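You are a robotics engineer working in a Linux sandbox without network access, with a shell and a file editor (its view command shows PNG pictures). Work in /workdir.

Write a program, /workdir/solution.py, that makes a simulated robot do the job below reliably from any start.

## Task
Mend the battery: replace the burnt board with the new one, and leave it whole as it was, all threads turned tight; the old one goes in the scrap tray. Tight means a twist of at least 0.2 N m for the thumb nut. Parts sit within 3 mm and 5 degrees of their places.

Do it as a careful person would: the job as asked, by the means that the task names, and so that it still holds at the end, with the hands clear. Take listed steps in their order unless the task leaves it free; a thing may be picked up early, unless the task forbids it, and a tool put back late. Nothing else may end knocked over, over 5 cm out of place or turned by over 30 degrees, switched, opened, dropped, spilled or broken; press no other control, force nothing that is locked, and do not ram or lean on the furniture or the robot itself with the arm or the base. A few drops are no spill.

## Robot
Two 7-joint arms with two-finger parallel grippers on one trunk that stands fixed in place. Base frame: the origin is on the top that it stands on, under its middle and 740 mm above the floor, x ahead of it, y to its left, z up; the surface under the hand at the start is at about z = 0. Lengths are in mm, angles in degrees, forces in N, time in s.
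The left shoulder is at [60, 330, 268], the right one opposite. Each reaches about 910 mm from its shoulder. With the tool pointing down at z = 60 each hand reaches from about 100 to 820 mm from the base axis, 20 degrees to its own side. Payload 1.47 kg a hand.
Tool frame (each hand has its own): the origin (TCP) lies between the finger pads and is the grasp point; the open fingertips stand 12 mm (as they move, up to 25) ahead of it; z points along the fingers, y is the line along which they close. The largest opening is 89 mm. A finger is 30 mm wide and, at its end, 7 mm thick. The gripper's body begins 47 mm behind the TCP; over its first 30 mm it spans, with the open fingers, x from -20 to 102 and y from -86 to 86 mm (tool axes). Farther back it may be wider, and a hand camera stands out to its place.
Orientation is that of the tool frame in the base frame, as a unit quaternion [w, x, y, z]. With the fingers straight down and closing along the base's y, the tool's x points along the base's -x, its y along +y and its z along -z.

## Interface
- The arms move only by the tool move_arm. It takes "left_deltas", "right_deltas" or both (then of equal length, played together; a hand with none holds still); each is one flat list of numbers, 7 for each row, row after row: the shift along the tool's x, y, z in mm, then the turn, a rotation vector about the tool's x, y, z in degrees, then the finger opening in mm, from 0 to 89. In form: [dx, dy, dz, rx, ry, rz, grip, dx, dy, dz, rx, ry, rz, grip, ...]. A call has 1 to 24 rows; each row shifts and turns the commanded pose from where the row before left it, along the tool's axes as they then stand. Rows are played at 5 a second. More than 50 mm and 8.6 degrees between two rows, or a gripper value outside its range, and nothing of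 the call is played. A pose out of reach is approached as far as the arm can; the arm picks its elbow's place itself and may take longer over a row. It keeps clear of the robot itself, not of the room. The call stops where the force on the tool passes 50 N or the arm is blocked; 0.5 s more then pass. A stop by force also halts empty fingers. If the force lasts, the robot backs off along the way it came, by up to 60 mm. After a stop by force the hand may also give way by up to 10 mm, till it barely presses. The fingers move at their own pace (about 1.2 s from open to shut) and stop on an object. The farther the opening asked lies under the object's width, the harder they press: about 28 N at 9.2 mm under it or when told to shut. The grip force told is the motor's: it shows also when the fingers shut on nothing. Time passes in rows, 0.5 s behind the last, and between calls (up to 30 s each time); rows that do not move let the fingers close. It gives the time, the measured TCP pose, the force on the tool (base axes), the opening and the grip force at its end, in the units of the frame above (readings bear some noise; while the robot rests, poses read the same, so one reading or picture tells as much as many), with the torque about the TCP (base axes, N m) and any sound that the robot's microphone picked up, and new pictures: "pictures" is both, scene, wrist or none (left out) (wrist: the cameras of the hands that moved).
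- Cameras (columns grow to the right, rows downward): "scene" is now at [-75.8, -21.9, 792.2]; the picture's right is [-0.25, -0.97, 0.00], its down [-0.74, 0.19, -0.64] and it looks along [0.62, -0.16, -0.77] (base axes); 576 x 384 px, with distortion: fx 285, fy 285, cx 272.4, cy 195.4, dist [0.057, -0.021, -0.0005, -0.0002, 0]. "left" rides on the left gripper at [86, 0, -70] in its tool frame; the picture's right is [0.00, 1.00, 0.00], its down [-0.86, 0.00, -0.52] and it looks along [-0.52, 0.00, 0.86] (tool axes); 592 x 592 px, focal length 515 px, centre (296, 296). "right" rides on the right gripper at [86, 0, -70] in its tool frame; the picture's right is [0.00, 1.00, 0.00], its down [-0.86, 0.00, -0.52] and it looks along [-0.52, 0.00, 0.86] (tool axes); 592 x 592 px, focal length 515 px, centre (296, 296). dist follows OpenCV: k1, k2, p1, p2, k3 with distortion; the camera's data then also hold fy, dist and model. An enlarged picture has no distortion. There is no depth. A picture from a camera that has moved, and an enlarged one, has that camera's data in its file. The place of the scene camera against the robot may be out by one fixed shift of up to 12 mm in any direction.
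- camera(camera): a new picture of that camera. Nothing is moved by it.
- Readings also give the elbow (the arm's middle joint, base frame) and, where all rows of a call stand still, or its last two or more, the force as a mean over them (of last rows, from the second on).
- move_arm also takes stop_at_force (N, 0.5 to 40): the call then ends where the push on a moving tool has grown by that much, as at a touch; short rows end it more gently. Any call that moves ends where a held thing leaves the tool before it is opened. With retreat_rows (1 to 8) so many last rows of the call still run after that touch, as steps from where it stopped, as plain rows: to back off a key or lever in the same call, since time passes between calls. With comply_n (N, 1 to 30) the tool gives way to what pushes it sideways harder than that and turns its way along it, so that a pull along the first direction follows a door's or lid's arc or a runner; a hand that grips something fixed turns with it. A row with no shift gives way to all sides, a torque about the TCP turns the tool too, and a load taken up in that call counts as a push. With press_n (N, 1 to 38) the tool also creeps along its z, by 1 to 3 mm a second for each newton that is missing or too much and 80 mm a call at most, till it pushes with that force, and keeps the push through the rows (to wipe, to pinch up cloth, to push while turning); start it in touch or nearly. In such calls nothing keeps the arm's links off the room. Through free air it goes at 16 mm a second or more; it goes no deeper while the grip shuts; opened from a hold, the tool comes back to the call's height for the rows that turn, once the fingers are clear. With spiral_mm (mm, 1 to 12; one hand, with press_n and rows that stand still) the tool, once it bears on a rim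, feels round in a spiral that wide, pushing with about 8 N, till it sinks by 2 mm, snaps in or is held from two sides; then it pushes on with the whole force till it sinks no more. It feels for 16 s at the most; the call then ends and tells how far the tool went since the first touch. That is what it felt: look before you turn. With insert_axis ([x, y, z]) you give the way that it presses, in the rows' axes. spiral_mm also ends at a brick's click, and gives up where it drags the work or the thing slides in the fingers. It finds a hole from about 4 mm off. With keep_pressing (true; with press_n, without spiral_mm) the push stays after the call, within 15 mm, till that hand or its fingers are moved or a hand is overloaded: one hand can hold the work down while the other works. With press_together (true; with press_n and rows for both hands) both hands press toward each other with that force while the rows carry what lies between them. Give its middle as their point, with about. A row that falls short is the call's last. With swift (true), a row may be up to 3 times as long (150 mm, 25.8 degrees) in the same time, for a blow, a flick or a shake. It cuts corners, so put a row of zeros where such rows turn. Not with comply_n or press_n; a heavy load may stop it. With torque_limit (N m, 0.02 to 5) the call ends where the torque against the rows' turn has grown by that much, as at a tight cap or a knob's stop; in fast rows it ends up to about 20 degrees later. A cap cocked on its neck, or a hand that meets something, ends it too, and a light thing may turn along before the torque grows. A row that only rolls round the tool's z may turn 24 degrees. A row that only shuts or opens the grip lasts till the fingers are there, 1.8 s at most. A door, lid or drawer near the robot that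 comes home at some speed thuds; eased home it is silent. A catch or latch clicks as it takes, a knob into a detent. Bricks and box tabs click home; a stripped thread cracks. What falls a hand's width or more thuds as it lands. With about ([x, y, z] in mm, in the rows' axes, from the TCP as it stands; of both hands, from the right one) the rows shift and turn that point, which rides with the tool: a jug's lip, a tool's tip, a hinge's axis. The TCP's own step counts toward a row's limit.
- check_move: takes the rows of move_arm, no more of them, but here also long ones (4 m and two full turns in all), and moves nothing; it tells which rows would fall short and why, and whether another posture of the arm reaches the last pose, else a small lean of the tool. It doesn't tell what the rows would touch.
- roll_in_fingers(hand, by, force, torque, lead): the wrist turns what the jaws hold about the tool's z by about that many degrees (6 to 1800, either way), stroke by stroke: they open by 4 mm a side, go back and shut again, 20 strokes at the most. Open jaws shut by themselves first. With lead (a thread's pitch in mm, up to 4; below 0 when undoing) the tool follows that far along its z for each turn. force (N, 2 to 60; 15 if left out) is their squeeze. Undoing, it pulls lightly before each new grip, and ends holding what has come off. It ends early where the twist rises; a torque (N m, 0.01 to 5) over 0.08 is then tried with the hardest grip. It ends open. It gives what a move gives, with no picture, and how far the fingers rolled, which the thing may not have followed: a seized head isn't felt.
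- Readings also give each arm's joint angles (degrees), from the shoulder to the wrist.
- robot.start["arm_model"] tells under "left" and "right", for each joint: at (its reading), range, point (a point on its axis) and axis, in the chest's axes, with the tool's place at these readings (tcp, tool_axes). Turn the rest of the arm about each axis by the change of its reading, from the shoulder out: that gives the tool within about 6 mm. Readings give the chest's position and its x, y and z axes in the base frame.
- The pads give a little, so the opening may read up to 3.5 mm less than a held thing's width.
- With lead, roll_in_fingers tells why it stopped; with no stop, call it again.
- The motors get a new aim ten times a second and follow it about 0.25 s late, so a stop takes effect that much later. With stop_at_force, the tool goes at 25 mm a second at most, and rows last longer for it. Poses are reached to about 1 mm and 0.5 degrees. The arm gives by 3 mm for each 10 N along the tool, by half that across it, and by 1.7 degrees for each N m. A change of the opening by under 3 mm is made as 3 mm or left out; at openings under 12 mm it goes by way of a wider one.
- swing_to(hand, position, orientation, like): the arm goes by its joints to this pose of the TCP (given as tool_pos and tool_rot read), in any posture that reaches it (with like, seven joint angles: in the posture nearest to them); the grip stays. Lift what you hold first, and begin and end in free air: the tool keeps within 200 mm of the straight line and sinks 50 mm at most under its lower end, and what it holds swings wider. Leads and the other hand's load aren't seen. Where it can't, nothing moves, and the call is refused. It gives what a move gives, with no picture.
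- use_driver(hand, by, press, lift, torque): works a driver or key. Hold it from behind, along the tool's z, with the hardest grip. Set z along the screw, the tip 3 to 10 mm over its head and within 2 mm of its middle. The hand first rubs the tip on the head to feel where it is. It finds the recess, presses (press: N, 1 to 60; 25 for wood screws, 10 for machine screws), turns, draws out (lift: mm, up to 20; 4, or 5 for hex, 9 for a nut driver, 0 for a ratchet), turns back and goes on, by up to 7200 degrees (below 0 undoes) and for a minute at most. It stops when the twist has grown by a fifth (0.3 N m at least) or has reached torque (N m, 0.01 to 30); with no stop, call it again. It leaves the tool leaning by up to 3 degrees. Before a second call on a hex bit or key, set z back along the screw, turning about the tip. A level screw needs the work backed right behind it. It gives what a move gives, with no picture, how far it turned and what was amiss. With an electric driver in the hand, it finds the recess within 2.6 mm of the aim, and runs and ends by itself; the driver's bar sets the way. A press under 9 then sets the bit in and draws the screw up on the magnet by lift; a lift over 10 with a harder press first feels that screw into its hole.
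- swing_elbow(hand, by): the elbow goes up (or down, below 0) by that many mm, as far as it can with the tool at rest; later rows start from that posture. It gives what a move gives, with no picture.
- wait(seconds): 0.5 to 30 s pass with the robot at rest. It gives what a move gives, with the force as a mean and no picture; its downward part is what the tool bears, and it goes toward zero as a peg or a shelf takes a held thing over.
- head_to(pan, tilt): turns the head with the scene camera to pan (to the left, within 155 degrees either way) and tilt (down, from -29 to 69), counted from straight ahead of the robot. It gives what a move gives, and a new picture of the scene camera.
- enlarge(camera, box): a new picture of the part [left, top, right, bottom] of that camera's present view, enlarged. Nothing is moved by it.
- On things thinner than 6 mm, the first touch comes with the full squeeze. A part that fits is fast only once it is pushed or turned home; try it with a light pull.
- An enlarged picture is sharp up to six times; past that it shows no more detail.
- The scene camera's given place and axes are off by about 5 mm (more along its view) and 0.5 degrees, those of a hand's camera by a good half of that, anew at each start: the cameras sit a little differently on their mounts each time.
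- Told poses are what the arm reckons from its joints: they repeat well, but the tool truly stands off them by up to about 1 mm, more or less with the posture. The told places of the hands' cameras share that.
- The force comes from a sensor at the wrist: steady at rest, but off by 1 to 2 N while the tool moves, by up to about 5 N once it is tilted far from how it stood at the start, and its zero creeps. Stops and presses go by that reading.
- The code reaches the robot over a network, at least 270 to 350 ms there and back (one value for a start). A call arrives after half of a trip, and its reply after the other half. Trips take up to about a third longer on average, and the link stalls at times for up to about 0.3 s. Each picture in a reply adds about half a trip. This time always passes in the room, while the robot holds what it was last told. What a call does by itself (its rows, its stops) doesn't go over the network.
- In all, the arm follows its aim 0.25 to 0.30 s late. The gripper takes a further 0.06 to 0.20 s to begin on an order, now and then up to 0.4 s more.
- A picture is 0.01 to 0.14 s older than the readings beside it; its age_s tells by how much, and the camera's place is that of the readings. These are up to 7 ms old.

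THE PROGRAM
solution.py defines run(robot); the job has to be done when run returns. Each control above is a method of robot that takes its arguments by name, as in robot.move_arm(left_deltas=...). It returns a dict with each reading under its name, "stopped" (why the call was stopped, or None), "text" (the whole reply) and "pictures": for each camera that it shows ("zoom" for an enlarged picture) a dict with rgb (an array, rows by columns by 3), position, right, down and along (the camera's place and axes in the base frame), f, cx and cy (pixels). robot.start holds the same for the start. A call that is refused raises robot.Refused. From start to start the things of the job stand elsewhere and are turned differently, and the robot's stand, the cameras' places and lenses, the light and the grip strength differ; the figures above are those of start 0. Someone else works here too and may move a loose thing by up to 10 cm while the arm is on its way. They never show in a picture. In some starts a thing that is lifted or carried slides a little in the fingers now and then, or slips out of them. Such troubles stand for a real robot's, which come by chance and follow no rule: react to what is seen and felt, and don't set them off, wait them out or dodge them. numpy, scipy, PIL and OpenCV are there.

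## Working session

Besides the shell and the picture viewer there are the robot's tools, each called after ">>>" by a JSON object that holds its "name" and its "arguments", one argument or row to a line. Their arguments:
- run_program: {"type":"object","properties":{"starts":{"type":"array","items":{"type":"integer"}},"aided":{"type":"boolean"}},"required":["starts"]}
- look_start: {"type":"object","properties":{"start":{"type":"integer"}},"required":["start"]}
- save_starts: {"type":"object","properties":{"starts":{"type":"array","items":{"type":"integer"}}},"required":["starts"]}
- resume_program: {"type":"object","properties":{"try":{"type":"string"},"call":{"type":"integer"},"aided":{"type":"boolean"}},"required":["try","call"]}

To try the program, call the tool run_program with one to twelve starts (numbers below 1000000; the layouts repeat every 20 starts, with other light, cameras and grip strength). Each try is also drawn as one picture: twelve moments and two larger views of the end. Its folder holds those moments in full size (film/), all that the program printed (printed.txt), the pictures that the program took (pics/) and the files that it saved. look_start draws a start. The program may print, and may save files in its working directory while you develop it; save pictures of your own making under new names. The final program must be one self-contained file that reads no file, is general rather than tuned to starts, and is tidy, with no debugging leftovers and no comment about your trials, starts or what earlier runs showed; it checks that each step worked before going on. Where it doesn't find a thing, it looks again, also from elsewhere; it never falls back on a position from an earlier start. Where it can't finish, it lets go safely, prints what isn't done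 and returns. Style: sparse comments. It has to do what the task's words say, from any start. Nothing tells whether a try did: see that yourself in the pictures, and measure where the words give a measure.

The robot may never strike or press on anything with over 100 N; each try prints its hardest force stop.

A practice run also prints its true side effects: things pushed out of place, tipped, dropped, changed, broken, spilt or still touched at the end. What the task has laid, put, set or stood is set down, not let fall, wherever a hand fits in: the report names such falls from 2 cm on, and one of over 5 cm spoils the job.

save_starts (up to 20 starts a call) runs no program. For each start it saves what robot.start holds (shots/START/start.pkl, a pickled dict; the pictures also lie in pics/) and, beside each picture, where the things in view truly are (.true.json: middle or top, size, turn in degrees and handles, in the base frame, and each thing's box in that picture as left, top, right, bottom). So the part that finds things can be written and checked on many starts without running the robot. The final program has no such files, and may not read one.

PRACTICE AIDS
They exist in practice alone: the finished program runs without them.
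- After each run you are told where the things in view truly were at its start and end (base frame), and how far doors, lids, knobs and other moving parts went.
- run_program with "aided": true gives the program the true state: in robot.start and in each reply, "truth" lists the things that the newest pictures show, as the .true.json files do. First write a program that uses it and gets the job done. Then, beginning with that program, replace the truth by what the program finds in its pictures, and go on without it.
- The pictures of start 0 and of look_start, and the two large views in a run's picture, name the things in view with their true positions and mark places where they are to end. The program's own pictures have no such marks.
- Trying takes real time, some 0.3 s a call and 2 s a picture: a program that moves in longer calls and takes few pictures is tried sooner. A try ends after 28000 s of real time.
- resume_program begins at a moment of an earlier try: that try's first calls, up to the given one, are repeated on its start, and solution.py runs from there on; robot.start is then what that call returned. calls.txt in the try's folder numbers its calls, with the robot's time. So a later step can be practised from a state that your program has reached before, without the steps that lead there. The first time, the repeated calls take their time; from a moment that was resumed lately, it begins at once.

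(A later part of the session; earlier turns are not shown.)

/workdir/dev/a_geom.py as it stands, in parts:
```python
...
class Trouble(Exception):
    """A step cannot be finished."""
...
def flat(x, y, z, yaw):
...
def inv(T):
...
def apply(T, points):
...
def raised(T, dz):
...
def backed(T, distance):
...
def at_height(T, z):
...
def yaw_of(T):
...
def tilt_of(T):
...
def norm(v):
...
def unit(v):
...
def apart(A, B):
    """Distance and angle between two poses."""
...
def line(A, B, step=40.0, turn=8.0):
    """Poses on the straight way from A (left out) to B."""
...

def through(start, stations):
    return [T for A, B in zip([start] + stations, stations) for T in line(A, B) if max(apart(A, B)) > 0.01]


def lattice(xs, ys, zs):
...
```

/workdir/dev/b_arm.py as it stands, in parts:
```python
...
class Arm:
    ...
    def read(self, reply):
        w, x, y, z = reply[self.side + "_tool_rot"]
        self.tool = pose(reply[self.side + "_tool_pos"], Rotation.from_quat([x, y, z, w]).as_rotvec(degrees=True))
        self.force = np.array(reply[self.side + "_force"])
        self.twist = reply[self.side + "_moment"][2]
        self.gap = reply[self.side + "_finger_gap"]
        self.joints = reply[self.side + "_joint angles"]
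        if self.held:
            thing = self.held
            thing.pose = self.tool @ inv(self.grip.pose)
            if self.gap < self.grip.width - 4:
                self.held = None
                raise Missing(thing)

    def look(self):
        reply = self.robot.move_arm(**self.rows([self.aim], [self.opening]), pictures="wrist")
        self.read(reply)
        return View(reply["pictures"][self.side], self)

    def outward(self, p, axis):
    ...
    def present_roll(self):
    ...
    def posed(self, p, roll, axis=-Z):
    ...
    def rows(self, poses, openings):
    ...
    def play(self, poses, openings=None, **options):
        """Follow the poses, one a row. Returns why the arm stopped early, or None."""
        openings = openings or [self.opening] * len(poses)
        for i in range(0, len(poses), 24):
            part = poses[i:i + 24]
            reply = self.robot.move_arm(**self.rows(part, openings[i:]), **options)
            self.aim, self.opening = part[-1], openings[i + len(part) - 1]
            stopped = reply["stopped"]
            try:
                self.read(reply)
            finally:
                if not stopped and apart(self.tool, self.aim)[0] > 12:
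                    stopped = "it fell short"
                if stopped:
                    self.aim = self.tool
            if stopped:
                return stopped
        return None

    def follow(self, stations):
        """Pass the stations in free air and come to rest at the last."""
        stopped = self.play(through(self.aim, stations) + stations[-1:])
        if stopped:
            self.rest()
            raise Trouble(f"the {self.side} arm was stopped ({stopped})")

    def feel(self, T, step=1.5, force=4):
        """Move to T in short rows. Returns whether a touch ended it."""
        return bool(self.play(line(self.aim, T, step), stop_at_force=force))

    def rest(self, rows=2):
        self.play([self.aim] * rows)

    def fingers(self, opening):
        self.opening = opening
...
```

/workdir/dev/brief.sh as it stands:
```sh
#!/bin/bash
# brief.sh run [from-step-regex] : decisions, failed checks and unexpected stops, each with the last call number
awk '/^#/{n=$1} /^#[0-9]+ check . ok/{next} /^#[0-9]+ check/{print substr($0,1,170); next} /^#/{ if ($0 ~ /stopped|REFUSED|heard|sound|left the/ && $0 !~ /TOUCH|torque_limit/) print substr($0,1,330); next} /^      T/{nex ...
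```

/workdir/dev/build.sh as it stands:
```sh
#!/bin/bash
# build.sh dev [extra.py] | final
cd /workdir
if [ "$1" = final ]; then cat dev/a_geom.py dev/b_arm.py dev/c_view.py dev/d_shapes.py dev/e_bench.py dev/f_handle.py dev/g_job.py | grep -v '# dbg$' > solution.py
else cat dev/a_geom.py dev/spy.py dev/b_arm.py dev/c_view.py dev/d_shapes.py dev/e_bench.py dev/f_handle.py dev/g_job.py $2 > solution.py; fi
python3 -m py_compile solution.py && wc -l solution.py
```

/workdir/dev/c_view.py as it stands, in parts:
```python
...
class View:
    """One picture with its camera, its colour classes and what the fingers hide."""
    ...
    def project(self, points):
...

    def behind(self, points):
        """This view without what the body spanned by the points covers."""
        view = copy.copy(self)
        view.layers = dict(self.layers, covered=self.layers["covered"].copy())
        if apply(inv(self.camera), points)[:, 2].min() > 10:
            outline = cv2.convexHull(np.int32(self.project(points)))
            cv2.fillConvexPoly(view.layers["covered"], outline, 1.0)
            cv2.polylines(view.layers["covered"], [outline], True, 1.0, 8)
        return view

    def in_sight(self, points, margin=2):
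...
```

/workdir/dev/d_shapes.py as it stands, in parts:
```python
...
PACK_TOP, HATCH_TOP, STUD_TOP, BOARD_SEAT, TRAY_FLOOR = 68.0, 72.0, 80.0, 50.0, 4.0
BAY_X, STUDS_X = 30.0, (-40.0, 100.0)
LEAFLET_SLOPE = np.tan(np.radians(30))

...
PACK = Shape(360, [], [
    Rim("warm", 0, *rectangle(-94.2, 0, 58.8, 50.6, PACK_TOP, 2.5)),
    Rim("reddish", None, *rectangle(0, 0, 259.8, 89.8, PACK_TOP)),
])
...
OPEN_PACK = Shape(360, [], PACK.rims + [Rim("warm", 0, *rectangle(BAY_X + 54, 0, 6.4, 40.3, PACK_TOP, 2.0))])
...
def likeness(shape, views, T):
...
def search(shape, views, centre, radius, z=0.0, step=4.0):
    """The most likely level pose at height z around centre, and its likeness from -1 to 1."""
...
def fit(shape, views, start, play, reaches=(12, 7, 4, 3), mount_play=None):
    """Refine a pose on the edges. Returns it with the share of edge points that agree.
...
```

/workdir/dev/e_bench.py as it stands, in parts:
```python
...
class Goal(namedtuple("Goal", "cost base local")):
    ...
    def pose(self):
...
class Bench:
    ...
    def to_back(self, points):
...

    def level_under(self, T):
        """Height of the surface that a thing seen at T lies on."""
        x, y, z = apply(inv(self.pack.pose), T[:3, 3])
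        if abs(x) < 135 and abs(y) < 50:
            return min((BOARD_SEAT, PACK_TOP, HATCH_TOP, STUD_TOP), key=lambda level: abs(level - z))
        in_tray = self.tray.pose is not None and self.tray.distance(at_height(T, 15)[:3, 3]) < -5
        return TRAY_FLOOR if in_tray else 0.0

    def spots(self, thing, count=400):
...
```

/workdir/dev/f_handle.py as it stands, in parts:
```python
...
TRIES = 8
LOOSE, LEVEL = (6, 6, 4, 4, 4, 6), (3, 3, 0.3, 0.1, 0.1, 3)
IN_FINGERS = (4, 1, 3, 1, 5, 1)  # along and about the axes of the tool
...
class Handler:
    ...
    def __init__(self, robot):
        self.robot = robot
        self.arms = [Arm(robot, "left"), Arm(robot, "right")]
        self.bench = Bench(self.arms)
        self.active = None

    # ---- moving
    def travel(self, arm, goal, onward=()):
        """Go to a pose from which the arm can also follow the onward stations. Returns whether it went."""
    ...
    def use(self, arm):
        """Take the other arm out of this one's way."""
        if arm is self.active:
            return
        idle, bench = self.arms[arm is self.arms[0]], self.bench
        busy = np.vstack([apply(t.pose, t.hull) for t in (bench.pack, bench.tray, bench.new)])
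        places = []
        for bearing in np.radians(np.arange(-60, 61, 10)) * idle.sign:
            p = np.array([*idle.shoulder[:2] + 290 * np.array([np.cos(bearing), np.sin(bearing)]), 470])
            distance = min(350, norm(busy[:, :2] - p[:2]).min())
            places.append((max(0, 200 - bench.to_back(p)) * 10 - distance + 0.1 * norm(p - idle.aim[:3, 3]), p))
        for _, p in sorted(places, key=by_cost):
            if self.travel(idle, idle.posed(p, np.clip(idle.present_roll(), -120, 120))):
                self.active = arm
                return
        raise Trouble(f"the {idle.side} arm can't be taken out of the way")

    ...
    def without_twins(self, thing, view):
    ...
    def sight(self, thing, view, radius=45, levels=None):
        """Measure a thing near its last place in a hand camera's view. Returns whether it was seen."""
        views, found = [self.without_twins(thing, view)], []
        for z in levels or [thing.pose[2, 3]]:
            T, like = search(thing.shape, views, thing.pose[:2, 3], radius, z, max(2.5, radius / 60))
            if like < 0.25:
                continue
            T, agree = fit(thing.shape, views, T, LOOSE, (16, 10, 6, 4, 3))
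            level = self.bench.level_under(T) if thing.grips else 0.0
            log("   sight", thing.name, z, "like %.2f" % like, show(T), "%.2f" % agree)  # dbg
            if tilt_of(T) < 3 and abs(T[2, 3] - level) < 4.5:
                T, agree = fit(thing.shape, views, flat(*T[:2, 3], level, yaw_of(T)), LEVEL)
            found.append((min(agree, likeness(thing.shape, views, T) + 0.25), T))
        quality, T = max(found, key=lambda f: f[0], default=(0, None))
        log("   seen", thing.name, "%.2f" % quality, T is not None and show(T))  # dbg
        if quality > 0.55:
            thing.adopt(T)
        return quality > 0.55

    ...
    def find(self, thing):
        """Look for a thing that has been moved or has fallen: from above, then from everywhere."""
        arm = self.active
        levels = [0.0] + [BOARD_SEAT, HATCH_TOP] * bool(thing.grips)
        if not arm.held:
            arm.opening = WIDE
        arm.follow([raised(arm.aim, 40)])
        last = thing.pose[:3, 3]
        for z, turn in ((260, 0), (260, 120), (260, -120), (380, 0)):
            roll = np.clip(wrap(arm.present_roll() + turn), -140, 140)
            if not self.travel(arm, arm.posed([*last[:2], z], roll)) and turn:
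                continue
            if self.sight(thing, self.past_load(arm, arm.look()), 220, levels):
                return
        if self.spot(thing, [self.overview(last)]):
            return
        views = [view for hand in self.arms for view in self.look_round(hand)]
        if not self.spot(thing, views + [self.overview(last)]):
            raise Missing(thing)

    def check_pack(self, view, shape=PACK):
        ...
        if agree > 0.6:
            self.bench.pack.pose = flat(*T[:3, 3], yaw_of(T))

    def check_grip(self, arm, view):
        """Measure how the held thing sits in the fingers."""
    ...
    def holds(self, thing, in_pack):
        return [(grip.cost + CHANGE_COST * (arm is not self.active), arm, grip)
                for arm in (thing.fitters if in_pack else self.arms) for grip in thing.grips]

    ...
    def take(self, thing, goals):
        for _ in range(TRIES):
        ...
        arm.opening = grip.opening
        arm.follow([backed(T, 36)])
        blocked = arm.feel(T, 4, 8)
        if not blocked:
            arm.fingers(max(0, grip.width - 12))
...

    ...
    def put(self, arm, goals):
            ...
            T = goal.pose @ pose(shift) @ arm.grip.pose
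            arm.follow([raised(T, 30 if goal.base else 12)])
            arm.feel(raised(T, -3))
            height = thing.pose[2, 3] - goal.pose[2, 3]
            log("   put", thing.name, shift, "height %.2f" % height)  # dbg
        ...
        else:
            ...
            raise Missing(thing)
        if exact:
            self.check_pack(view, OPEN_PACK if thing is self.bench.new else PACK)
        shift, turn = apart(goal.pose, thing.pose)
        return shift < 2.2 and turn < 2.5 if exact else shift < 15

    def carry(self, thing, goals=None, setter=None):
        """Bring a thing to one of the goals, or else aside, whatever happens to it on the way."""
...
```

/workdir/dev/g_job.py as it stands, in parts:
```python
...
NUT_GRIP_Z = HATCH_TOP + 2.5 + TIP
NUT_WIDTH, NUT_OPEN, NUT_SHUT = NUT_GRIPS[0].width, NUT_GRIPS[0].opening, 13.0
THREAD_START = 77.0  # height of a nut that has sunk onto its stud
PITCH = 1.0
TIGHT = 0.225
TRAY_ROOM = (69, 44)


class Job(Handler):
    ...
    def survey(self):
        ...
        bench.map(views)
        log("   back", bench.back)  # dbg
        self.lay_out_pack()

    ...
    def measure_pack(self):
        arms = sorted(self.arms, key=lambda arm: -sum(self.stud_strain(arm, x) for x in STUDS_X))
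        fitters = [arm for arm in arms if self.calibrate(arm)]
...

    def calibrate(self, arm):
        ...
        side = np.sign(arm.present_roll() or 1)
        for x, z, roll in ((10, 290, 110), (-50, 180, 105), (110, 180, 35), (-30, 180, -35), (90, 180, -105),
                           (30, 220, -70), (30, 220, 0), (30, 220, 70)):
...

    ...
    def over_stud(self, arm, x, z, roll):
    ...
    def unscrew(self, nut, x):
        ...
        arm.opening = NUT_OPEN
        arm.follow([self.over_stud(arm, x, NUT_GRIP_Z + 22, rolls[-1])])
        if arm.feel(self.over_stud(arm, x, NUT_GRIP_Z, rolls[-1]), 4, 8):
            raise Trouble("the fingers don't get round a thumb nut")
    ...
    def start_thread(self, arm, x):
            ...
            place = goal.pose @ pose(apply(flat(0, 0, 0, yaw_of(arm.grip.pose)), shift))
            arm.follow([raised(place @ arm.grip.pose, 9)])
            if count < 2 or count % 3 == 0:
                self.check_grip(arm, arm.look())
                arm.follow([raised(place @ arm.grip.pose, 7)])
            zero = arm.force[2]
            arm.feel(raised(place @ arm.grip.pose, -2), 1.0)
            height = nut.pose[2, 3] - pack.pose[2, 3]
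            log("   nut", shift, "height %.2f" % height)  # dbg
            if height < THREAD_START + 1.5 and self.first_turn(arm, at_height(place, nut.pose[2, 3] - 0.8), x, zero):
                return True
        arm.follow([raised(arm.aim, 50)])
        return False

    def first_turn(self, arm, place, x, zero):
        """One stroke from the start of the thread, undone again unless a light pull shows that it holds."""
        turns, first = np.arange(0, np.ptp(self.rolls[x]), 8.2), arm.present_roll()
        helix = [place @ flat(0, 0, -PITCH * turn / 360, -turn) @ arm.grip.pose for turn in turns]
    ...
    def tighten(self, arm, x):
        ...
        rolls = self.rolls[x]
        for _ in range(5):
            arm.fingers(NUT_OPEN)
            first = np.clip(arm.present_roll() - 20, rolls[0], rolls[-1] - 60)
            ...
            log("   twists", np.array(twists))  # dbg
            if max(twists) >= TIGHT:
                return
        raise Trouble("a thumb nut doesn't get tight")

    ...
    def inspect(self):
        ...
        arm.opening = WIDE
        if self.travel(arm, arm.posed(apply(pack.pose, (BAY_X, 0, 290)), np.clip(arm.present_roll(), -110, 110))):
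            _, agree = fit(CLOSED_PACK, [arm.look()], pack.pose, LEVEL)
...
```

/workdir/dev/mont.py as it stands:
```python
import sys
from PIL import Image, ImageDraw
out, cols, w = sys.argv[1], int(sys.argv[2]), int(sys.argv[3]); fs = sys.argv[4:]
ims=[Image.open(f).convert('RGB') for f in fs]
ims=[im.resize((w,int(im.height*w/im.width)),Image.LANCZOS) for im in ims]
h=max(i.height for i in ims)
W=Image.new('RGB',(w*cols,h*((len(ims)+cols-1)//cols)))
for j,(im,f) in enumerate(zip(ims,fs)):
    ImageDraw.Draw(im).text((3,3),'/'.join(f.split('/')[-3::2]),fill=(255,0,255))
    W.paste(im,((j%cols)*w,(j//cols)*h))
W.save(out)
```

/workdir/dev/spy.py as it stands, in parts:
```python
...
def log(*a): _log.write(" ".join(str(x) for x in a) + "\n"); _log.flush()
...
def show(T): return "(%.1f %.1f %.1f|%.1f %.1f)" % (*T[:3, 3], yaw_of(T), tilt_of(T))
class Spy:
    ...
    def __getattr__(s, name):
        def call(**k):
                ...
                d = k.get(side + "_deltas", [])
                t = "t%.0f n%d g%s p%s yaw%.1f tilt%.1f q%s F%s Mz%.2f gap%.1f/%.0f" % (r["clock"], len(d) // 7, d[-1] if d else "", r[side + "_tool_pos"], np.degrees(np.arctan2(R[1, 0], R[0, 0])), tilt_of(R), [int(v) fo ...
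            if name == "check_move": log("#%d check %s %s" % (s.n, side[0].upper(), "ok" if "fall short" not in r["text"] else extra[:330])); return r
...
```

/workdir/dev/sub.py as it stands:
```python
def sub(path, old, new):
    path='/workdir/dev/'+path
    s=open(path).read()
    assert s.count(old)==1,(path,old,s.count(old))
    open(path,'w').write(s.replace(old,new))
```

```bash
cd /workdir/dev; python3 - <<'E'
from sub import sub
sub('b_arm.py','''        openings = openings or [self.opening] * len(poses)
        for i in range(0, len(poses), 24):
            part = poses[i:i + 24]
            reply = self.robot.move_arm(**self.rows(part, openings[i:]), **options)
            self.aim, self.opening = part[-1], openings[i + len(part) - 1]
            stopped = reply["stopped"]
            try:
                self.read(reply)
            finally:
                if not stopped and apart(self.tool, self.aim)[0] > 12:
                    stopped = "it fell short"
                if stopped:
                    self.aim = self.tool
            if stopped:
                return stopped
        return None

    def follow(self, stations):
        """Pass the stations in free air and come to rest at the last."""
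        stopped = self.play(through(self.aim, stations) + stations[-1:])
        if stopped:
            self.rest()
            raise Trouble(f"the {self.side} arm was stopped ({stopped})")
''','''        openings = openings or [self.opening] * len(poses)
        for i in range(0, len(poses), 24):
            start, part = self.aim, poses[i:i + 24]
            reply = self.robot.move_arm(**self.rows(part, openings[i:]), **options)
            self.read(reply)
            self.aim, self.opening = part[-1], openings[i + len(part) - 1]
            stopped = reply["stopped"] or (apart(self.tool, self.aim)[0] > 12 and "it fell short")
            if stopped:
                on_line = "row's line" in stopped
                self.aim = nearest(through(start, part, 0.1), self.tool) if on_line else self.tool
            self.check_hold()
            if stopped:
                return stopped
        return None

    def follow(self, stations):
        """Pass the stations in free air and come to rest at the last. When stopped, back off."""
        poses = [self.aim] + through(self.aim, stations)
        stopped = self.play(poses[1:] + stations[-1:])
        if stopped:
            reached = np.argmin([sum(apart(T, self.tool)) for T in poses])
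            self.play(through(self.aim, poses[max(0, reached - 2):max(1, reached)][::-1]))
            raise Trouble(f"the {self.side} arm was stopped ({stopped})")

    def settle(self, T):
        """Come to rest at T, and make up for what the joints lag behind."""
        self.follow([T])
        for _ in range(3):
            shift, turn = apart(self.tool, T)
            if shift > 0.5 or turn > 0.4:
                self.follow([T @ inv(self.tool) @ self.aim])
''')
sub('b_arm.py','''        if self.held:
            thing = self.held
            thing.pose = self.tool @ inv(self.grip.pose)
''','''
    def check_hold(self):
        thing = self.held
        if thing:
            thing.pose = self.tool @ inv(self.grip.pose)
''')
sub('b_arm.py','''        self.read(reply)
        return View(''','''        self.read(reply)
        self.check_hold()
        return View(''')
sub('a_geom.py','''def through(start, stations):
    return [T for A, B in zip([start] + stations, stations) for T in line(A, B) if max(apart(A, B)) > 0.01]
''','''def through(start, stations, step=40.0):
    return [T for A, B in zip([start] + stations, stations) if max(apart(A, B)) > 0.01 for T in line(A, B, step)]


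def nearest(poses, T):
    return min(poses, key=lambda other: norm(other[:3, 3] - T[:3, 3]))
''')
sub('c_view.py','''    def behind(self, points):
        """This view without what the body spanned by the points covers."""
        view = copy.copy(self)
        view.layers = dict(self.layers, covered=self.layers["covered"].copy())
        if apply(inv(self.camera), points)[:, 2].min() > 10:
            outline = cv2.convexHull(np.int32(self.project(points)))
            cv2.fillConvexPoly(view.layers["covered"], outline, 1.0)
            cv2.polylines(view.layers["covered"], [outline], True, 1.0, 8)
        return view
''','''    def behind(self, points, window=False):
        """This view without what the body spanned by the points covers, or only what shows in that window."""
        if apply(inv(self.camera), points)[:, 2].min() < 10:
            return self
        outline = cv2.convexHull(np.int32(self.project(points)))
        covered = np.full_like(self.layers["covered"], window)
        cv2.fillConvexPoly(covered, outline, float(not window))
        cv2.polylines(covered, [outline], True, 1.0, 8)
        view = copy.copy(self)
        view.layers = dict(self.layers, covered=np.maximum(covered, self.layers["covered"]))
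        return view
''')
sub('d_shapes.py','''LEAFLET_SLOPE =''','''BAY_MOUTH = lattice((BAY_X - 51, BAY_X + 51), (-29, 29), [PACK_TOP])
LEAFLET_SLOPE =''')
f='f_handle.py'
sub(f,'''        idle, bench = self.arms[arm is self.arms[0]], self.bench
        busy = np.vstack([apply(t.pose, t.hull) for t in (bench.pack, bench.tray, bench.new)])
        places = []
        for bearing in np.radians(np.arange(-60, 61, 10)) * idle.sign:
            p = np.array([*idle.shoulder[:2] + 290 * np.array([np.cos(bearing), np.sin(bearing)]), 470])
            distance = min(350, norm(busy[:, :2] - p[:2]).min())
            places.append((max(0, 200 - bench.to_back(p)) * 10 - distance + 0.1 * norm(p - idle.aim[:3, 3]), p))
        for _, p in sorted(places, key=by_cost):
            if self.travel(idle, idle.posed(p, np.clip(idle.present_roll(), -120, 120))):
''','''        idle = self.arms[arm is self.arms[0]]
        if idle in self.workers:
            places = [apply(flat(*idle.shoulder, bearing), (250, 0, 310)) for bearing in (-40, -15, 15, 40)]
        else:
            heading = unit((idle.aim[:3, 3] - idle.shoulder) * (1, 1, 0))
            places = [idle.shoulder + radius * heading + 280 * Z for radius in (210, 260)]
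        for p in places:
            if self.travel(idle, idle.posed(p, np.clip(idle.present_roll(), -140, 140))):
''')
sub(f,'''        self.active = None
''','''        self.workers, self.active = self.arms, None
''')
sub(f,'''thing.fitters if in_pack else self.arms)''','''thing.fitters if in_pack else self.workers)''')
sub(f,'''        views, found = [self.without_twins(thing, view)], []
        for z in levels or [thing.pose[2, 3]]:
            T, like = search(thing.shape, views, thing.pose[:2, 3], radius, z, max(2.5, radius / 60))
            if like < 0.25:
                continue
            T, agree = fit(thing.shape, views, T, LOOSE, (16, 10, 6, 4, 3))
            level = self.bench.level_under(T) if thing.grips else 0.0
            log("   sight", thing.name, z, "like %.2f" % like, show(T), "%.2f" % agree)  # dbg
            if tilt_of(T) < 3 and abs(T[2, 3] - level) < 4.5:
                T, agree = fit(thing.shape, views, flat(*T[:2, 3], level, yaw_of(T)), LEVEL)
            found.append((min(agree, likeness(thing.shape, views, T) + 0.25), T))
''','''        view, found = self.without_twins(thing, view), []
        for z in levels or [self.bench.level_under(thing)]:
            rough, like = search(thing.shape, [view], thing.pose[:2, 3], radius, z, max(2.5, radius / 60))
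            if like < 0.25:
                continue
            clear = view.behind(apply(self.bench.pack.pose, BAY_MOUTH), True) if z == BOARD_SEAT else view
            for play, doubt in ((LEVEL, 0), (LOOSE, 0.15)):
                T, agree = fit(thing.shape, [clear], rough, play, (16, 10, 6, 4, 3))
                log("   sight", thing.name, z, "like %.2f" % like, show(T), "%.2f" % agree)  # dbg
                found.append((min(agree - doubt, likeness(thing.shape, [view], T) + 0.25), T))
''')
sub(f,'''(6, 6, 4, 4, 4, 6), (3, 3, 0.3, 0.1, 0.1, 3)''','''(6, 6, 4, 4, 4, 6), (6, 6, 0.3, 0.1, 0.1, 6)''')
sub(f,'''        levels = [0.0] + [BOARD_SEAT, HATCH_TOP] * bool(thing.grips)
''','''        levels = [0.0] + [BOARD_SEAT, PACK_TOP] * bool(thing.grips)
''')
sub(f,'''((260, 0), (260, 120), (260, -120), (380, 0))''','''((240, 0), (240, 120), (240, -120), (380, 0))''')
sub(f,'''            self.bench.pack.pose = flat(*T[:3, 3], yaw_of(T))''','''            self.bench.pack.pose = flat(*T[:2, 3], 0, yaw_of(T))''')
sub(f,'''        arm.follow([backed(T, 36)])
        blocked = arm.feel(T, 4, 8)
''','''        arm.settle(backed(T, 36))
        T = backed(arm.aim, -36)
        blocked = arm.feel(T, 4, 8)
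''')
sub(f,'''            arm.follow([raised(T, 30 if goal.base else 12)])
            arm.feel(raised(T, -3))
''','''            gap = 30 if goal.base else 12
            arm.settle(raised(T, gap))
            arm.feel(raised(arm.aim, -gap - 3))
''')
sub(f,'''        if exact:
            self.check_pack(view, OPEN_PACK if thing is self.bench.new else PACK)
        shift, turn = apart(goal.pose, thing.pose)
''','''        if exact:
            self.check_pack(view, OPEN_PACK if thing is self.bench.new else PACK)
        elif goal.base and not self.sight(goal.base, view):
            self.find(goal.base)
        shift, turn = apart(goal.pose, thing.pose)
''')
sub(f,'''        return shift < 2.2 and turn < 2.5 if exact else shift < 15
''','''        return shift < 2.2 and turn < 2.5 if exact else shift < 15 or not goal.base
''')
e='e_bench.py'
sub(e,'''    def level_under(self, T):
        """Height of the surface that a thing seen at T lies on."""
        x, y, z = apply(inv(self.pack.pose), T[:3, 3])
        if abs(x) < 135 and abs(y) < 50:
            return min((BOARD_SEAT, PACK_TOP, HATCH_TOP, STUD_TOP), key=lambda level: abs(level - z))
        in_tray = self.tray.pose is not None and self.tray.distance(at_height(T, 15)[:3, 3]) < -5
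        return TRAY_FLOOR if in_tray else 0.0
''','''    def level_under(self, thing):
        """Height of the surface that a thing lies on."""
        x, y, z = apply(inv(self.pack.pose), thing.pose[:3, 3])
        if abs(x) < 135 and abs(y) < 50:
            return min((BOARD_SEAT, PACK_TOP, HATCH_TOP, STUD_TOP), key=lambda level: abs(level - z))
        in_tray = thing is not self.tray and self.tray.distance(at_height(thing.pose, 15)[:3, 3]) < -5
        return TRAY_FLOOR if in_tray else 0.0
''')
g='g_job.py'
sub(g,'''        log("   back", bench.back)  # dbg
''','''        self.workers = [arm for arm in self.arms if bench.to_back(arm.shoulder) > ELBOW_ROOM] or self.arms
        log("   back", bench.back, [arm.side for arm in self.workers])  # dbg
''')
sub(g,'''TRAY_ROOM = (69, 44)
''','''TRAY_ROOM = (69, 44)
ELBOW_ROOM = 250.0  # an arm that stands nearer to the bench's frame is only folded up
''')
sub(g,'''arms = sorted(self.arms, key=lambda arm: -sum''','''arms = sorted(self.workers, key=lambda arm: -sum''')
sub(g,'''((10, 290, 110), (-50''','''((10, 240, 110), (-50''')
sub(g,'''        pack.pose = flat(*T[:3, 3], yaw_of(T))
        self.lay''','''        pack.pose = flat(*T[:2, 3], 0, yaw_of(T))
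        self.lay''')
sub(g,'''(BAY_X, 0, 290))''','''(BAY_X, 0, 240))''')
sub(g,'''        arm.follow([self.over_stud(arm, x, NUT_GRIP_Z + 22, rolls[-1])])
        if arm.feel(self.over_stud(arm, x, NUT_GRIP_Z, rolls[-1]), 4, 8):''','''        arm.follow([self.over_stud(arm, x, NUT_GRIP_Z + 22, rolls[-1])])
        if arm.feel(raised(arm.aim, -22), 4, 8):''')
sub(g,'''            arm.follow([raised(place @ arm.grip.pose, 9)])
            if count < 2 or count % 3 == 0:
                self.check_grip(arm, arm.look())
                arm.follow([raised(place @ arm.grip.pose, 7)])
            zero = arm.force[2]
            arm.feel(raised(place @ arm.grip.pose, -2), 1.0)
            height = nut.pose[2, 3] - pack.pose[2, 3]
            log("   nut", shift, "height %.2f" % height)  # dbg
            if height < THREAD_START + 1.5 and self.first_turn(arm, at_height(place, nut.pose[2, 3] - 0.8), x, zero):
                return True
''','''            arm.follow([raised(place @ arm.grip.pose, 9)])
            if count < 2 or count % 3 == 0:
                self.check_grip(arm, arm.look())
            arm.settle(raised(place @ arm.grip.pose, 7))
            zero = arm.force[2]
            arm.feel(raised(arm.aim, -9), 1.0)
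            log("   nut", shift, "height %.2f" % nut.pose[2, 3])  # dbg
            if nut.pose[2, 3] < (THREAD_START + STUD_TOP) / 2 and self.first_turn(arm, x, zero):
                return True
''')
sub(g,'''THREAD_START = 77.0''','''THREAD_START = 78.0''')
sub(g,'''    def first_turn(self, arm, place, x, zero):
        """One stroke from the start of the thread, undone again unless a light pull shows that it holds."""
''','''    def first_turn(self, arm, x, zero):
        """One stroke from the start of the thread, undone again unless a light pull shows that it holds."""
        place = raised(arm.aim, -0.8) @ inv(arm.grip.pose)
''')
sub(g,'''            if max(twists) >= TIGHT:
                return
''','''            if max(twists) >= TIGHT + 0.02 * max(0, 2 - attempt):
                return
''')
sub(g,'''        for _ in range(5):
            arm.fingers(NUT_OPEN)''','''        for attempt in range(6):
            arm.fingers(NUT_OPEN)''')
sub(g,'TIGHT = 0.225','TIGHT = 0.22')
sub('spy.py','''[int(v) for v in r[side + "_joint angles"]], r[side + "_force"]''','''[int(v) for v in r[side + "_joint angles"]], r[side + "_force"]''')
E
cat > /workdir/dev/x_short.py <<'E'


_steps = Job.steps
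Job.steps = lambda self: _steps(self)[:2]
E
cd /workdir; dev/build.sh dev dev/x_short.py
```

```text
1336 solution.py
```

>>> {"name": "run_program", "arguments": {
  "starts": [0,5,6,9,10,16],
  "aided": true
}}

```text
start 0: the program ran to its end; ended at 44 s after 24 calls; force stops 0; side effects: none; picture: runs/017_start0/film.png
truly, at the start (base frame, mm): new board middle [386.0, -210.0, 8.0], turned 16.0 degrees; service hatch middle [570.0, -40.0, 79.0], turned 0.0 degrees; thumb nut middle [500.0, -40.0, 79.0], turned 0.0 degrees; thumb nut middle [640.0, -40.0, 79.0], turned 0.0 degrees; scrap top [873.0, -109.0, 4.0], turned 27.0 degrees; scooter pack middle [540.0, -40.0, 44.0], turned 0.0 degrees; leaflet middle [661.0, 206.0, 133.0], turned -16.0 degrees
truly, at the end (base frame, mm): new board middle [386.0, -210.0, 8.0], turned 16.0 degrees; service hatch middle [570.0, -40.0, 79.0], turned 0.0 degrees; thumb nut middle [500.0, -40.0, 79.0], turned 0.0 degrees; thumb nut middle [640.0, -40.0, 79.0], turned 0.0 degrees; scrap top [873.0, -109.0, 4.0], turned 27.0 degrees; scooter pack middle [540.0, -40.0, 44.0], turned 0.0 degrees; leaflet middle [661.0, 206.0, 133.0], turned -16.0 degrees; scrap tray middle [873.0, -109.0, 15.0], turned 27.0 degrees
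The new board is in, the pack is closed with both nuts tight, and the burnt board is in the tray.

start 5: the program ran to its end; ended at 61 s after 33 calls; force stops 0; side effects: none; picture: runs/017_start5/film.png
truly, at the start (base frame, mm): new board middle [282.0, -103.0, 8.0], turned 54.0 degrees; service hatch middle [570.0, -40.0, 79.0], turned 0.0 degrees; thumb nut middle [500.0, -40.0, 79.0], turned 0.0 degrees; thumb nut middle [640.0, -40.0, 79.0], turned 0.0 degrees; scrap top [875.0, -126.0, 4.0], turned -29.0 degrees; scooter pack middle [540.0, -40.0, 44.0], turned 0.0 degrees; leaflet middle [679.0, 201.0, 133.0], turned 17.0 degrees
truly, at the end (base frame, mm): new board middle [282.0, -103.0, 8.0], turned 54.0 degrees; service hatch middle [570.0, -40.0, 79.0], turned 0.0 degrees; thumb nut middle [500.0, -40.0, 79.0], turned 0.0 degrees; thumb nut middle [640.0, -40.0, 79.0], turned 0.0 degrees; scrap top [875.0, -126.0, 4.0], turned -29.0 degrees; scooter pack middle [540.0, -40.0, 44.0], turned 0.0 degrees; leaflet middle [679.0, 201.0, 133.0], turned 17.0 degrees
Stopped: the leaflet is not to be found. Not done: find the things; measure the pack.

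start 6: the program ran to its end; ended at 73 s after 37 calls; force stops 0; side effects: none; picture: runs/017_start6/film.png
truly, at the start (base frame, mm): new board middle [835.0, 110.0, 8.0], turned 108.0 degrees; service hatch middle [530.0, 40.0, 79.0], turned 180.0 degrees; thumb nut middle [600.0, 40.0, 79.0], turned 180.0 degrees; thumb nut middle [460.0, 40.0, 79.0], turned 180.0 degrees; scrap top [250.0, 99.0, 4.0], turned -146.0 degrees; leaflet middle [604.0, -224.0, 133.0], turned -160.0 degrees; scooter pack middle [560.0, 40.0, 44.0], turned 180.0 degrees; scrap tray middle [250.0, 99.0, 15.0], turned -146.0 degrees
truly, at the end (base frame, mm): new board middle [835.0, 110.0, 8.0], turned 108.0 degrees; service hatch middle [530.0, 40.0, 79.0], turned 180.0 degrees; thumb nut middle [600.0, 40.0, 79.0], turned 180.0 degrees; thumb nut middle [460.0, 40.0, 79.0], turned 180.0 degrees; scrap top [250.0, 99.0, 4.0], turned -146.0 degrees; scooter pack middle [560.0, 40.0, 44.0], turned 180.0 degrees; leaflet middle [604.0, -224.0, 133.0], turned -160.0 degrees; scrap tray middle [250.0, 99.0, 15.0], turned -146.0 degrees
The new board is in, the pack is closed with both nuts tight, and the burnt board is in the tray.

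start 9: the program ran to its end; ended at 88 s after 50 calls; force stops 0; side effects: none; picture: runs/017_start9/film.png
truly, at the start (base frame, mm): new board middle [242.0, -164.0, 8.0], turned -152.0 degrees; service hatch middle [570.0, -40.0, 79.0], turned 0.0 degrees; thumb nut middle [500.0, -40.0, 79.0], turned 0.0 degrees; thumb nut middle [640.0, -40.0, 79.0], turned 0.0 degrees; scrap top [806.0, -163.0, 4.0], turned 32.0 degrees; scooter pack middle [540.0, -40.0, 44.0], turned 0.0 degrees
truly, at the end (base frame, mm): new board middle [242.0, -164.0, 8.0], turned -152.0 degrees; service hatch middle [570.0, -40.0, 79.0], turned 0.0 degrees; thumb nut middle [500.0, -40.0, 79.0], turned 0.0 degrees; thumb nut middle [640.0, -40.0, 79.0], turned 0.0 degrees; scrap top [806.0, -163.0, 4.0], turned 32.0 degrees; scooter pack middle [540.0, -40.0, 44.0], turned 0.0 degrees; leaflet middle [742.0, 205.0, 133.0], turned 1.0 degrees; scrap tray middle [806.0, -163.0, 15.0], turned 32.0 degrees
The new board is in, the pack is closed with both nuts tight, and the burnt board is in the tray.

start 10: the program ran to its end; ended at 89 s after 50 calls; force stops 0; side effects: none; picture: runs/017_start10/film.png
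truly, at the start (base frame, mm): new board middle [271.0, -40.0, 8.0], turned -142.0 degrees; service hatch middle [570.0, -40.0, 79.0], turned 0.0 degrees; thumb nut middle [500.0, -40.0, 79.0], turned 0.0 degrees; thumb nut middle [640.0, -40.0, 79.0], turned 0.0 degrees; scrap top [872.0, -102.0, 4.0], turned -4.0 degrees; scooter pack middle [540.0, -40.0, 44.0], turned 0.0 degrees; leaflet middle [563.0, 204.0, 133.0], turned 14.0 degrees
truly, at the end (base frame, mm): new board middle [271.0, -40.0, 8.0], turned -142.0 degrees; service hatch middle [570.0, -40.0, 79.0], turned 0.0 degrees; thumb nut middle [500.0, -40.0, 79.0], turned 0.0 degrees; thumb nut middle [640.0, -40.0, 79.0], turned 0.0 degrees; scrap top [872.0, -102.0, 4.0], turned -4.0 degrees; scooter pack middle [540.0, -40.0, 44.0], turned 0.0 degrees; leaflet middle [563.0, 204.0, 133.0], turned 14.0 degrees; scrap tray middle [872.0, -102.0, 15.0], turned -4.0 degrees
The new board is in, the pack is closed with both nuts tight, and the burnt board is in the tray.

start 16: the program ran to its end; ended at 45 s after 24 calls; force stops 0; side effects: none; picture: runs/017_start16/film.png
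truly, at the start (base frame, mm): new board middle [467.0, -246.0, 8.0], turned -161.0 degrees; service hatch middle [570.0, -40.0, 79.0], turned 0.0 degrees; thumb nut middle [500.0, -40.0, 79.0], turned 0.0 degrees; thumb nut middle [640.0, -40.0, 79.0], turned 0.0 degrees; scrap top [832.0, -117.0, 4.0], turned -21.0 degrees; scooter pack middle [540.0, -40.0, 44.0], turned 0.0 degrees; leaflet middle [682.0, 213.0, 133.0], turned -21.0 degrees
truly, at the end (base frame, mm): service hatch middle [570.0, -40.0, 79.0], turned 0.0 degrees; thumb nut middle [500.0, -40.0, 79.0], turned 0.0 degrees; thumb nut middle [640.0, -40.0, 79.0], turned 0.0 degrees; scrap top [832.0, -117.0, 4.0], turned -21.0 degrees; scooter pack middle [540.0, -40.0, 44.0], turned 0.0 degrees; leaflet middle [682.0, 213.0, 133.0], turned -21.0 degrees; scrap tray middle [832.0, -117.0, 15.0], turned -21.0 degrees
The new board is in, the pack is closed with both nuts tight, and the burnt board is in the tray.
```

```bash
cd /workdir; for s in 0 5 6 9 10 16; do echo "--- $s"; dev/brief.sh 017_start$s | grep -v "==" | cut -c1-130 | grep -v "^#[0-9]* \(step\|raise\|<run\)"; done; grep -c leant runs/017*/log.txt; python3 dev/mont.py tmp/m.png 5 300 $(ls runs/017_start5/pics/*.png | head -15)
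```

```text
--- 0
#3 spot pack 0.92 (532.0 -48.0 0.0|0.0 0.0)
#3 spot leaflet 0.75 (652.0 200.0 0.0|-16.2 0.0)
#3 spot scrap tray 0.85 (852.0 -120.0 0.0|22.9 0.0)
#3 spot new board 0.86 (372.3 -225.3 0.0|12.7 0.0)
#3 back 448.0 ['right']
#20 calibrated right (539.6 -40.6 0.0|-0.0 0.1) 0.91 [ 3.89 2.07 -0.26] [-0.21 -0.16 -0.26]
--- 5
#3 spot pack 0.90 (540.0 -40.0 0.0|0.0 0.0)
#3 spot leaflet 0.59 (676.0 208.0 0.0|-161.1 0.0)
#3 spot scrap tray 0.74 (860.0 -120.0 0.0|152.8 0.0)
#3 spot new board 0.87 (285.7 -91.0 0.0|50.9 0.0)
#16 spot leaflet 0.41 (404.0 -472.0 0.0|178.6 0.0)
#29 spot leaflet 0.42 (460.0 -472.0 0.0|-178.0 0.0)
--- 6
#3 spot pack 0.91 (564.0 40.0 0.0|-179.9 0.0)
#3 spot leaflet 0.84 (612.0 -224.0 0.0|-157.8 0.0)
#3 spot scrap tray 0.93 (252.0 96.0 0.0|38.2 0.0)
#3 spot new board 0.57 (844.7 108.3 0.0|108.2 0.0)
#16 spot new board 0.72 (836.0 112.7 0.0|108.2 0.0)
#16 back 459.9819294004091 ['left']
#33 calibrated left (559.9 40.5 0.0|-180.0 0.1) 0.94 [-0.84 0.82 6.11] [ 0.05 0.18 -0. ]
--- 9
#3 spot pack 0.94 (548.0 -40.0 0.0|0.0 0.0)
#3 spot leaflet 0.51 (756.0 208.0 0.0|0.0 0.0)
#3 spot scrap tray 0.86 (804.0 -168.0 0.0|30.6 0.0)
#3 spot new board 0.86 (251.0 -164.7 0.0|-156.3 0.0)
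#16 spot leaflet 0.56 (748.0 208.0 0.0|0.0 0.0)
#29 spot leaflet 0.61 (756.0 208.0 0.0|0.0 0.0)
#29 back 460.0 ['right']
#46 calibrated right (540.2 -40.7 -0.0|0.0 0.0) 0.89 [ 0.53 -2.73 -0.43] [0.26 0.32 0.25]
--- 10
#3 spot pack 0.89 (540.0 -32.0 0.0|0.0 0.0)
#3 spot leaflet 0.60 (564.0 208.0 0.0|13.5 0.0)
#3 spot scrap tray 0.89 (860.0 -88.0 0.0|175.7 0.0)
#3 spot new board 0.82 (277.0 -34.7 0.0|-143.5 0.0)
#16 spot leaflet 0.63 (564.0 208.0 0.0|13.5 0.0)
#29 spot leaflet 0.64 (564.0 208.0 0.0|13.5 0.0)
#29 back 452.0 ['right']
#46 calibrated right (541.1 -39.3 -0.0|0.1 0.0) 0.93 [-0.01 0.21 -6.75] [ 0.04 -0.05 0.07]
--- 16
#3 spot pack 0.94 (540.0 -40.0 0.0|0.0 0.0)
#3 spot leaflet 0.79 (684.0 208.0 0.0|-19.6 0.0)
#3 spot scrap tray 0.89 (820.0 -120.0 0.0|160.4 0.0)
#3 spot new board 0.92 (463.3 -242.7 0.0|-162.6 0.0)
#3 back 450.0 ['right']
#20 calibrated right (540.3 -37.9 -0.0|0.0 0.1) 0.93 [-2.54 0.24 3.97] [ 0.08 -0.11 -0.04]
runs/017_start0/log.txt:0
runs/017_start10/log.txt:0
runs/017_start16/log.txt:0
runs/017_start5/log.txt:0
runs/017_start6/log.txt:0
runs/017_start9/log.txt:0
```

View /workdir/tmp/m.png

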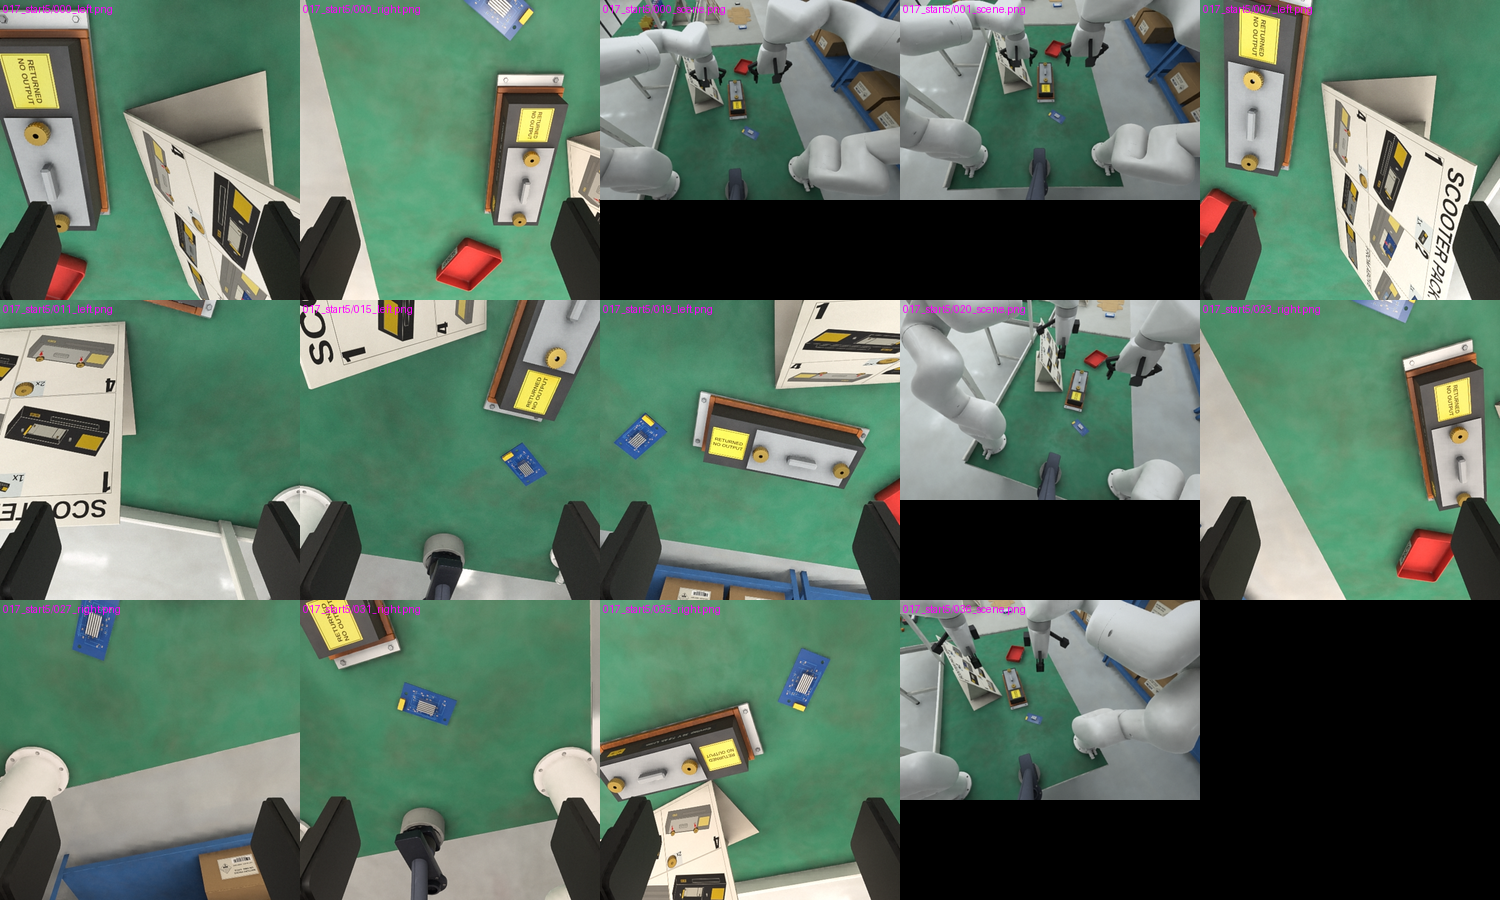

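```bash
cd /workdir; cat dev/vt.py; cat runs/017_start5/pics/007_left.json; ls runs/017_start5/pics | tr '\n' ' '
```

```text
"""offline helpers"""
import sys,json,glob,pickle,os,time
os.chdir('/workdir'); sys.path.insert(0,'dev')
for f in ('a_geom','b_arm','c_view','d_shapes'):
    if os.path.exists(f'dev/{f}.py'): exec(compile(open(f'dev/{f}.py').read(),f,'exec'))
from table import truth
np.set_printoptions(precision=2,suppress=True,linewidth=200)
CAM=pose((86,0,-70)); CAM[:3,:3]=Rotation.from_matrix(np.array([[0,1,0],[-.8565,0,-.516],[-.516,0,.8565]]).T).as_matrix()
class FakeArm:
    def __init__(s): s.mount=np.eye(4); s.gap=89; s.tool=np.eye(4)
def load(f,gap=89,arm=None):
    c=json.load(open(f+'.json')); c['rgb']=cv2.imread(f+'.png')[...,::-1]
    if 'scene' in f: return View(c)
    arm=arm or FakeArm(); arm.gap=gap
    v=View(c,arm); v.tool=v.told@inv(CAM); return v
def classes(v):
    o=np.zeros_like(v.rgb)
    for k,c in dict(green=(0,160,0),yellow=(255,255,0),blue=(0,0,255),red=(255,0,0),grey=(170,170,170)).items(): o+=v.layers[k][...,None]*c
    return np.clip(o,0,255).astype('u1')
def sheet(ims,cols,w,out='tmp/a.png'):
    ims=[cv2.resize(np.uint8(i),(w,int(w*i.shape[0]/i.shape[1])),interpolation=cv2.INTER_AREA) for i in ims]
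    h=max(i.shape[0] for i in ims); ims=[np.pad(i,((0,h-i.shape[0]),(0,0),(0,0))) for i in ims]
    while len(ims)%cols: ims.append(ims[0]*0)
    cv2.imwrite(out,np.vstack([np.hstack(ims[j:j+cols]) for j in range(0,len(ims),cols)])[...,::-1])
def show(T): return '(%.2f %.2f %.2f | yaw %.2f tilt %.2f)'%(*T[:3,3],yaw_of(T),tilt_of(T))
def draw(v,shape,T,k=1,reach=3):
    o=cv2.resize(np.uint8(v.rgb),None,fx=k,fy=k,interpolation=cv2.INTER_CUBIC)
    for rim in shape.rims:
        for p in v.project(apply(T,rim.points)): cv2.circle(o,tuple(np.int32((p+.5)*k)),0,(0,255,255),-1)
        P,f,a,n=edge_points(v,T,rim,reach)
        for p,m in zip(f,((v.project(apply(T,P))-f)*a).sum(1)): cv2.circle(o,tuple(np.int32((p+.5)*k)),1,(255,0,255) if abs(m)<1 else (255,0,0),-1)
    return o
def resid(views,shape,T):
    for rim in shape.rims:
        out=[]
        for v in views:
            P,f,a,n=edge_points(v,T,rim,3); m=-((v.project(apply(T,P))-f)*a).sum(1)
            out.append('%3d/%3d %5.2f±%.2f'%(len(m),n,np.median(m),np.std(m)) if len(m) else '      -           ')
        print('  %-10s'%rim.layer,*out)
def sides(views,rim,T,reach=5):
    """edge offsets in mm, by outward normal"""
    for v in views:
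        P,f,a,n=edge_points(v,T,rim,reach)
        if not len(P): continue
        idx=[np.argmin(norm(rim.points[:,:2]-p[:2])) for p in P]; N=rim.normals[idx]
        p0=v.project(apply(T,P)); k=((v.project(apply(T,P+.1*N))-p0)*a).sum(1)/.1; d=((f-p0)*a).sum(1)/k
        print('   ',*['%s %5.2f(%2d)'%(nm,np.median(d[N@e>.7]),(N@e>.7).sum()) if (N@e>.7).sum()>2 else nm+'    -     ' for nm,e in (('-x',-X),('+x',X),('-y',-Y),('+y',Y))])
{"position": [369.5, 68.6, 440.2], "right": [-0.2326, 0.9725, -0.0004], "down": [0.8324, 0.1992, 0.5171], "along": [0.503, 0.12, -0.856], "f": 515.4, "cx": 296.0, "cy": 296.0, "age_s": 0.098}000_left.json 000_left.png 000_right.json 000_right.png 000_scene.json 000_scene.png 001_scene.json 001_scene.png 007_left.json 007_left.png 011_left.json 011_left.png 015_left.json 015_left.png 019_left.json 019_left.png 020_scene.json 020_scene.png 023_right.json 023_right.png 027_right.json 027_right.png 031_right.json 031_right.png 035_right.json 035_right.png 036_scene.json 036_scene.png 
```

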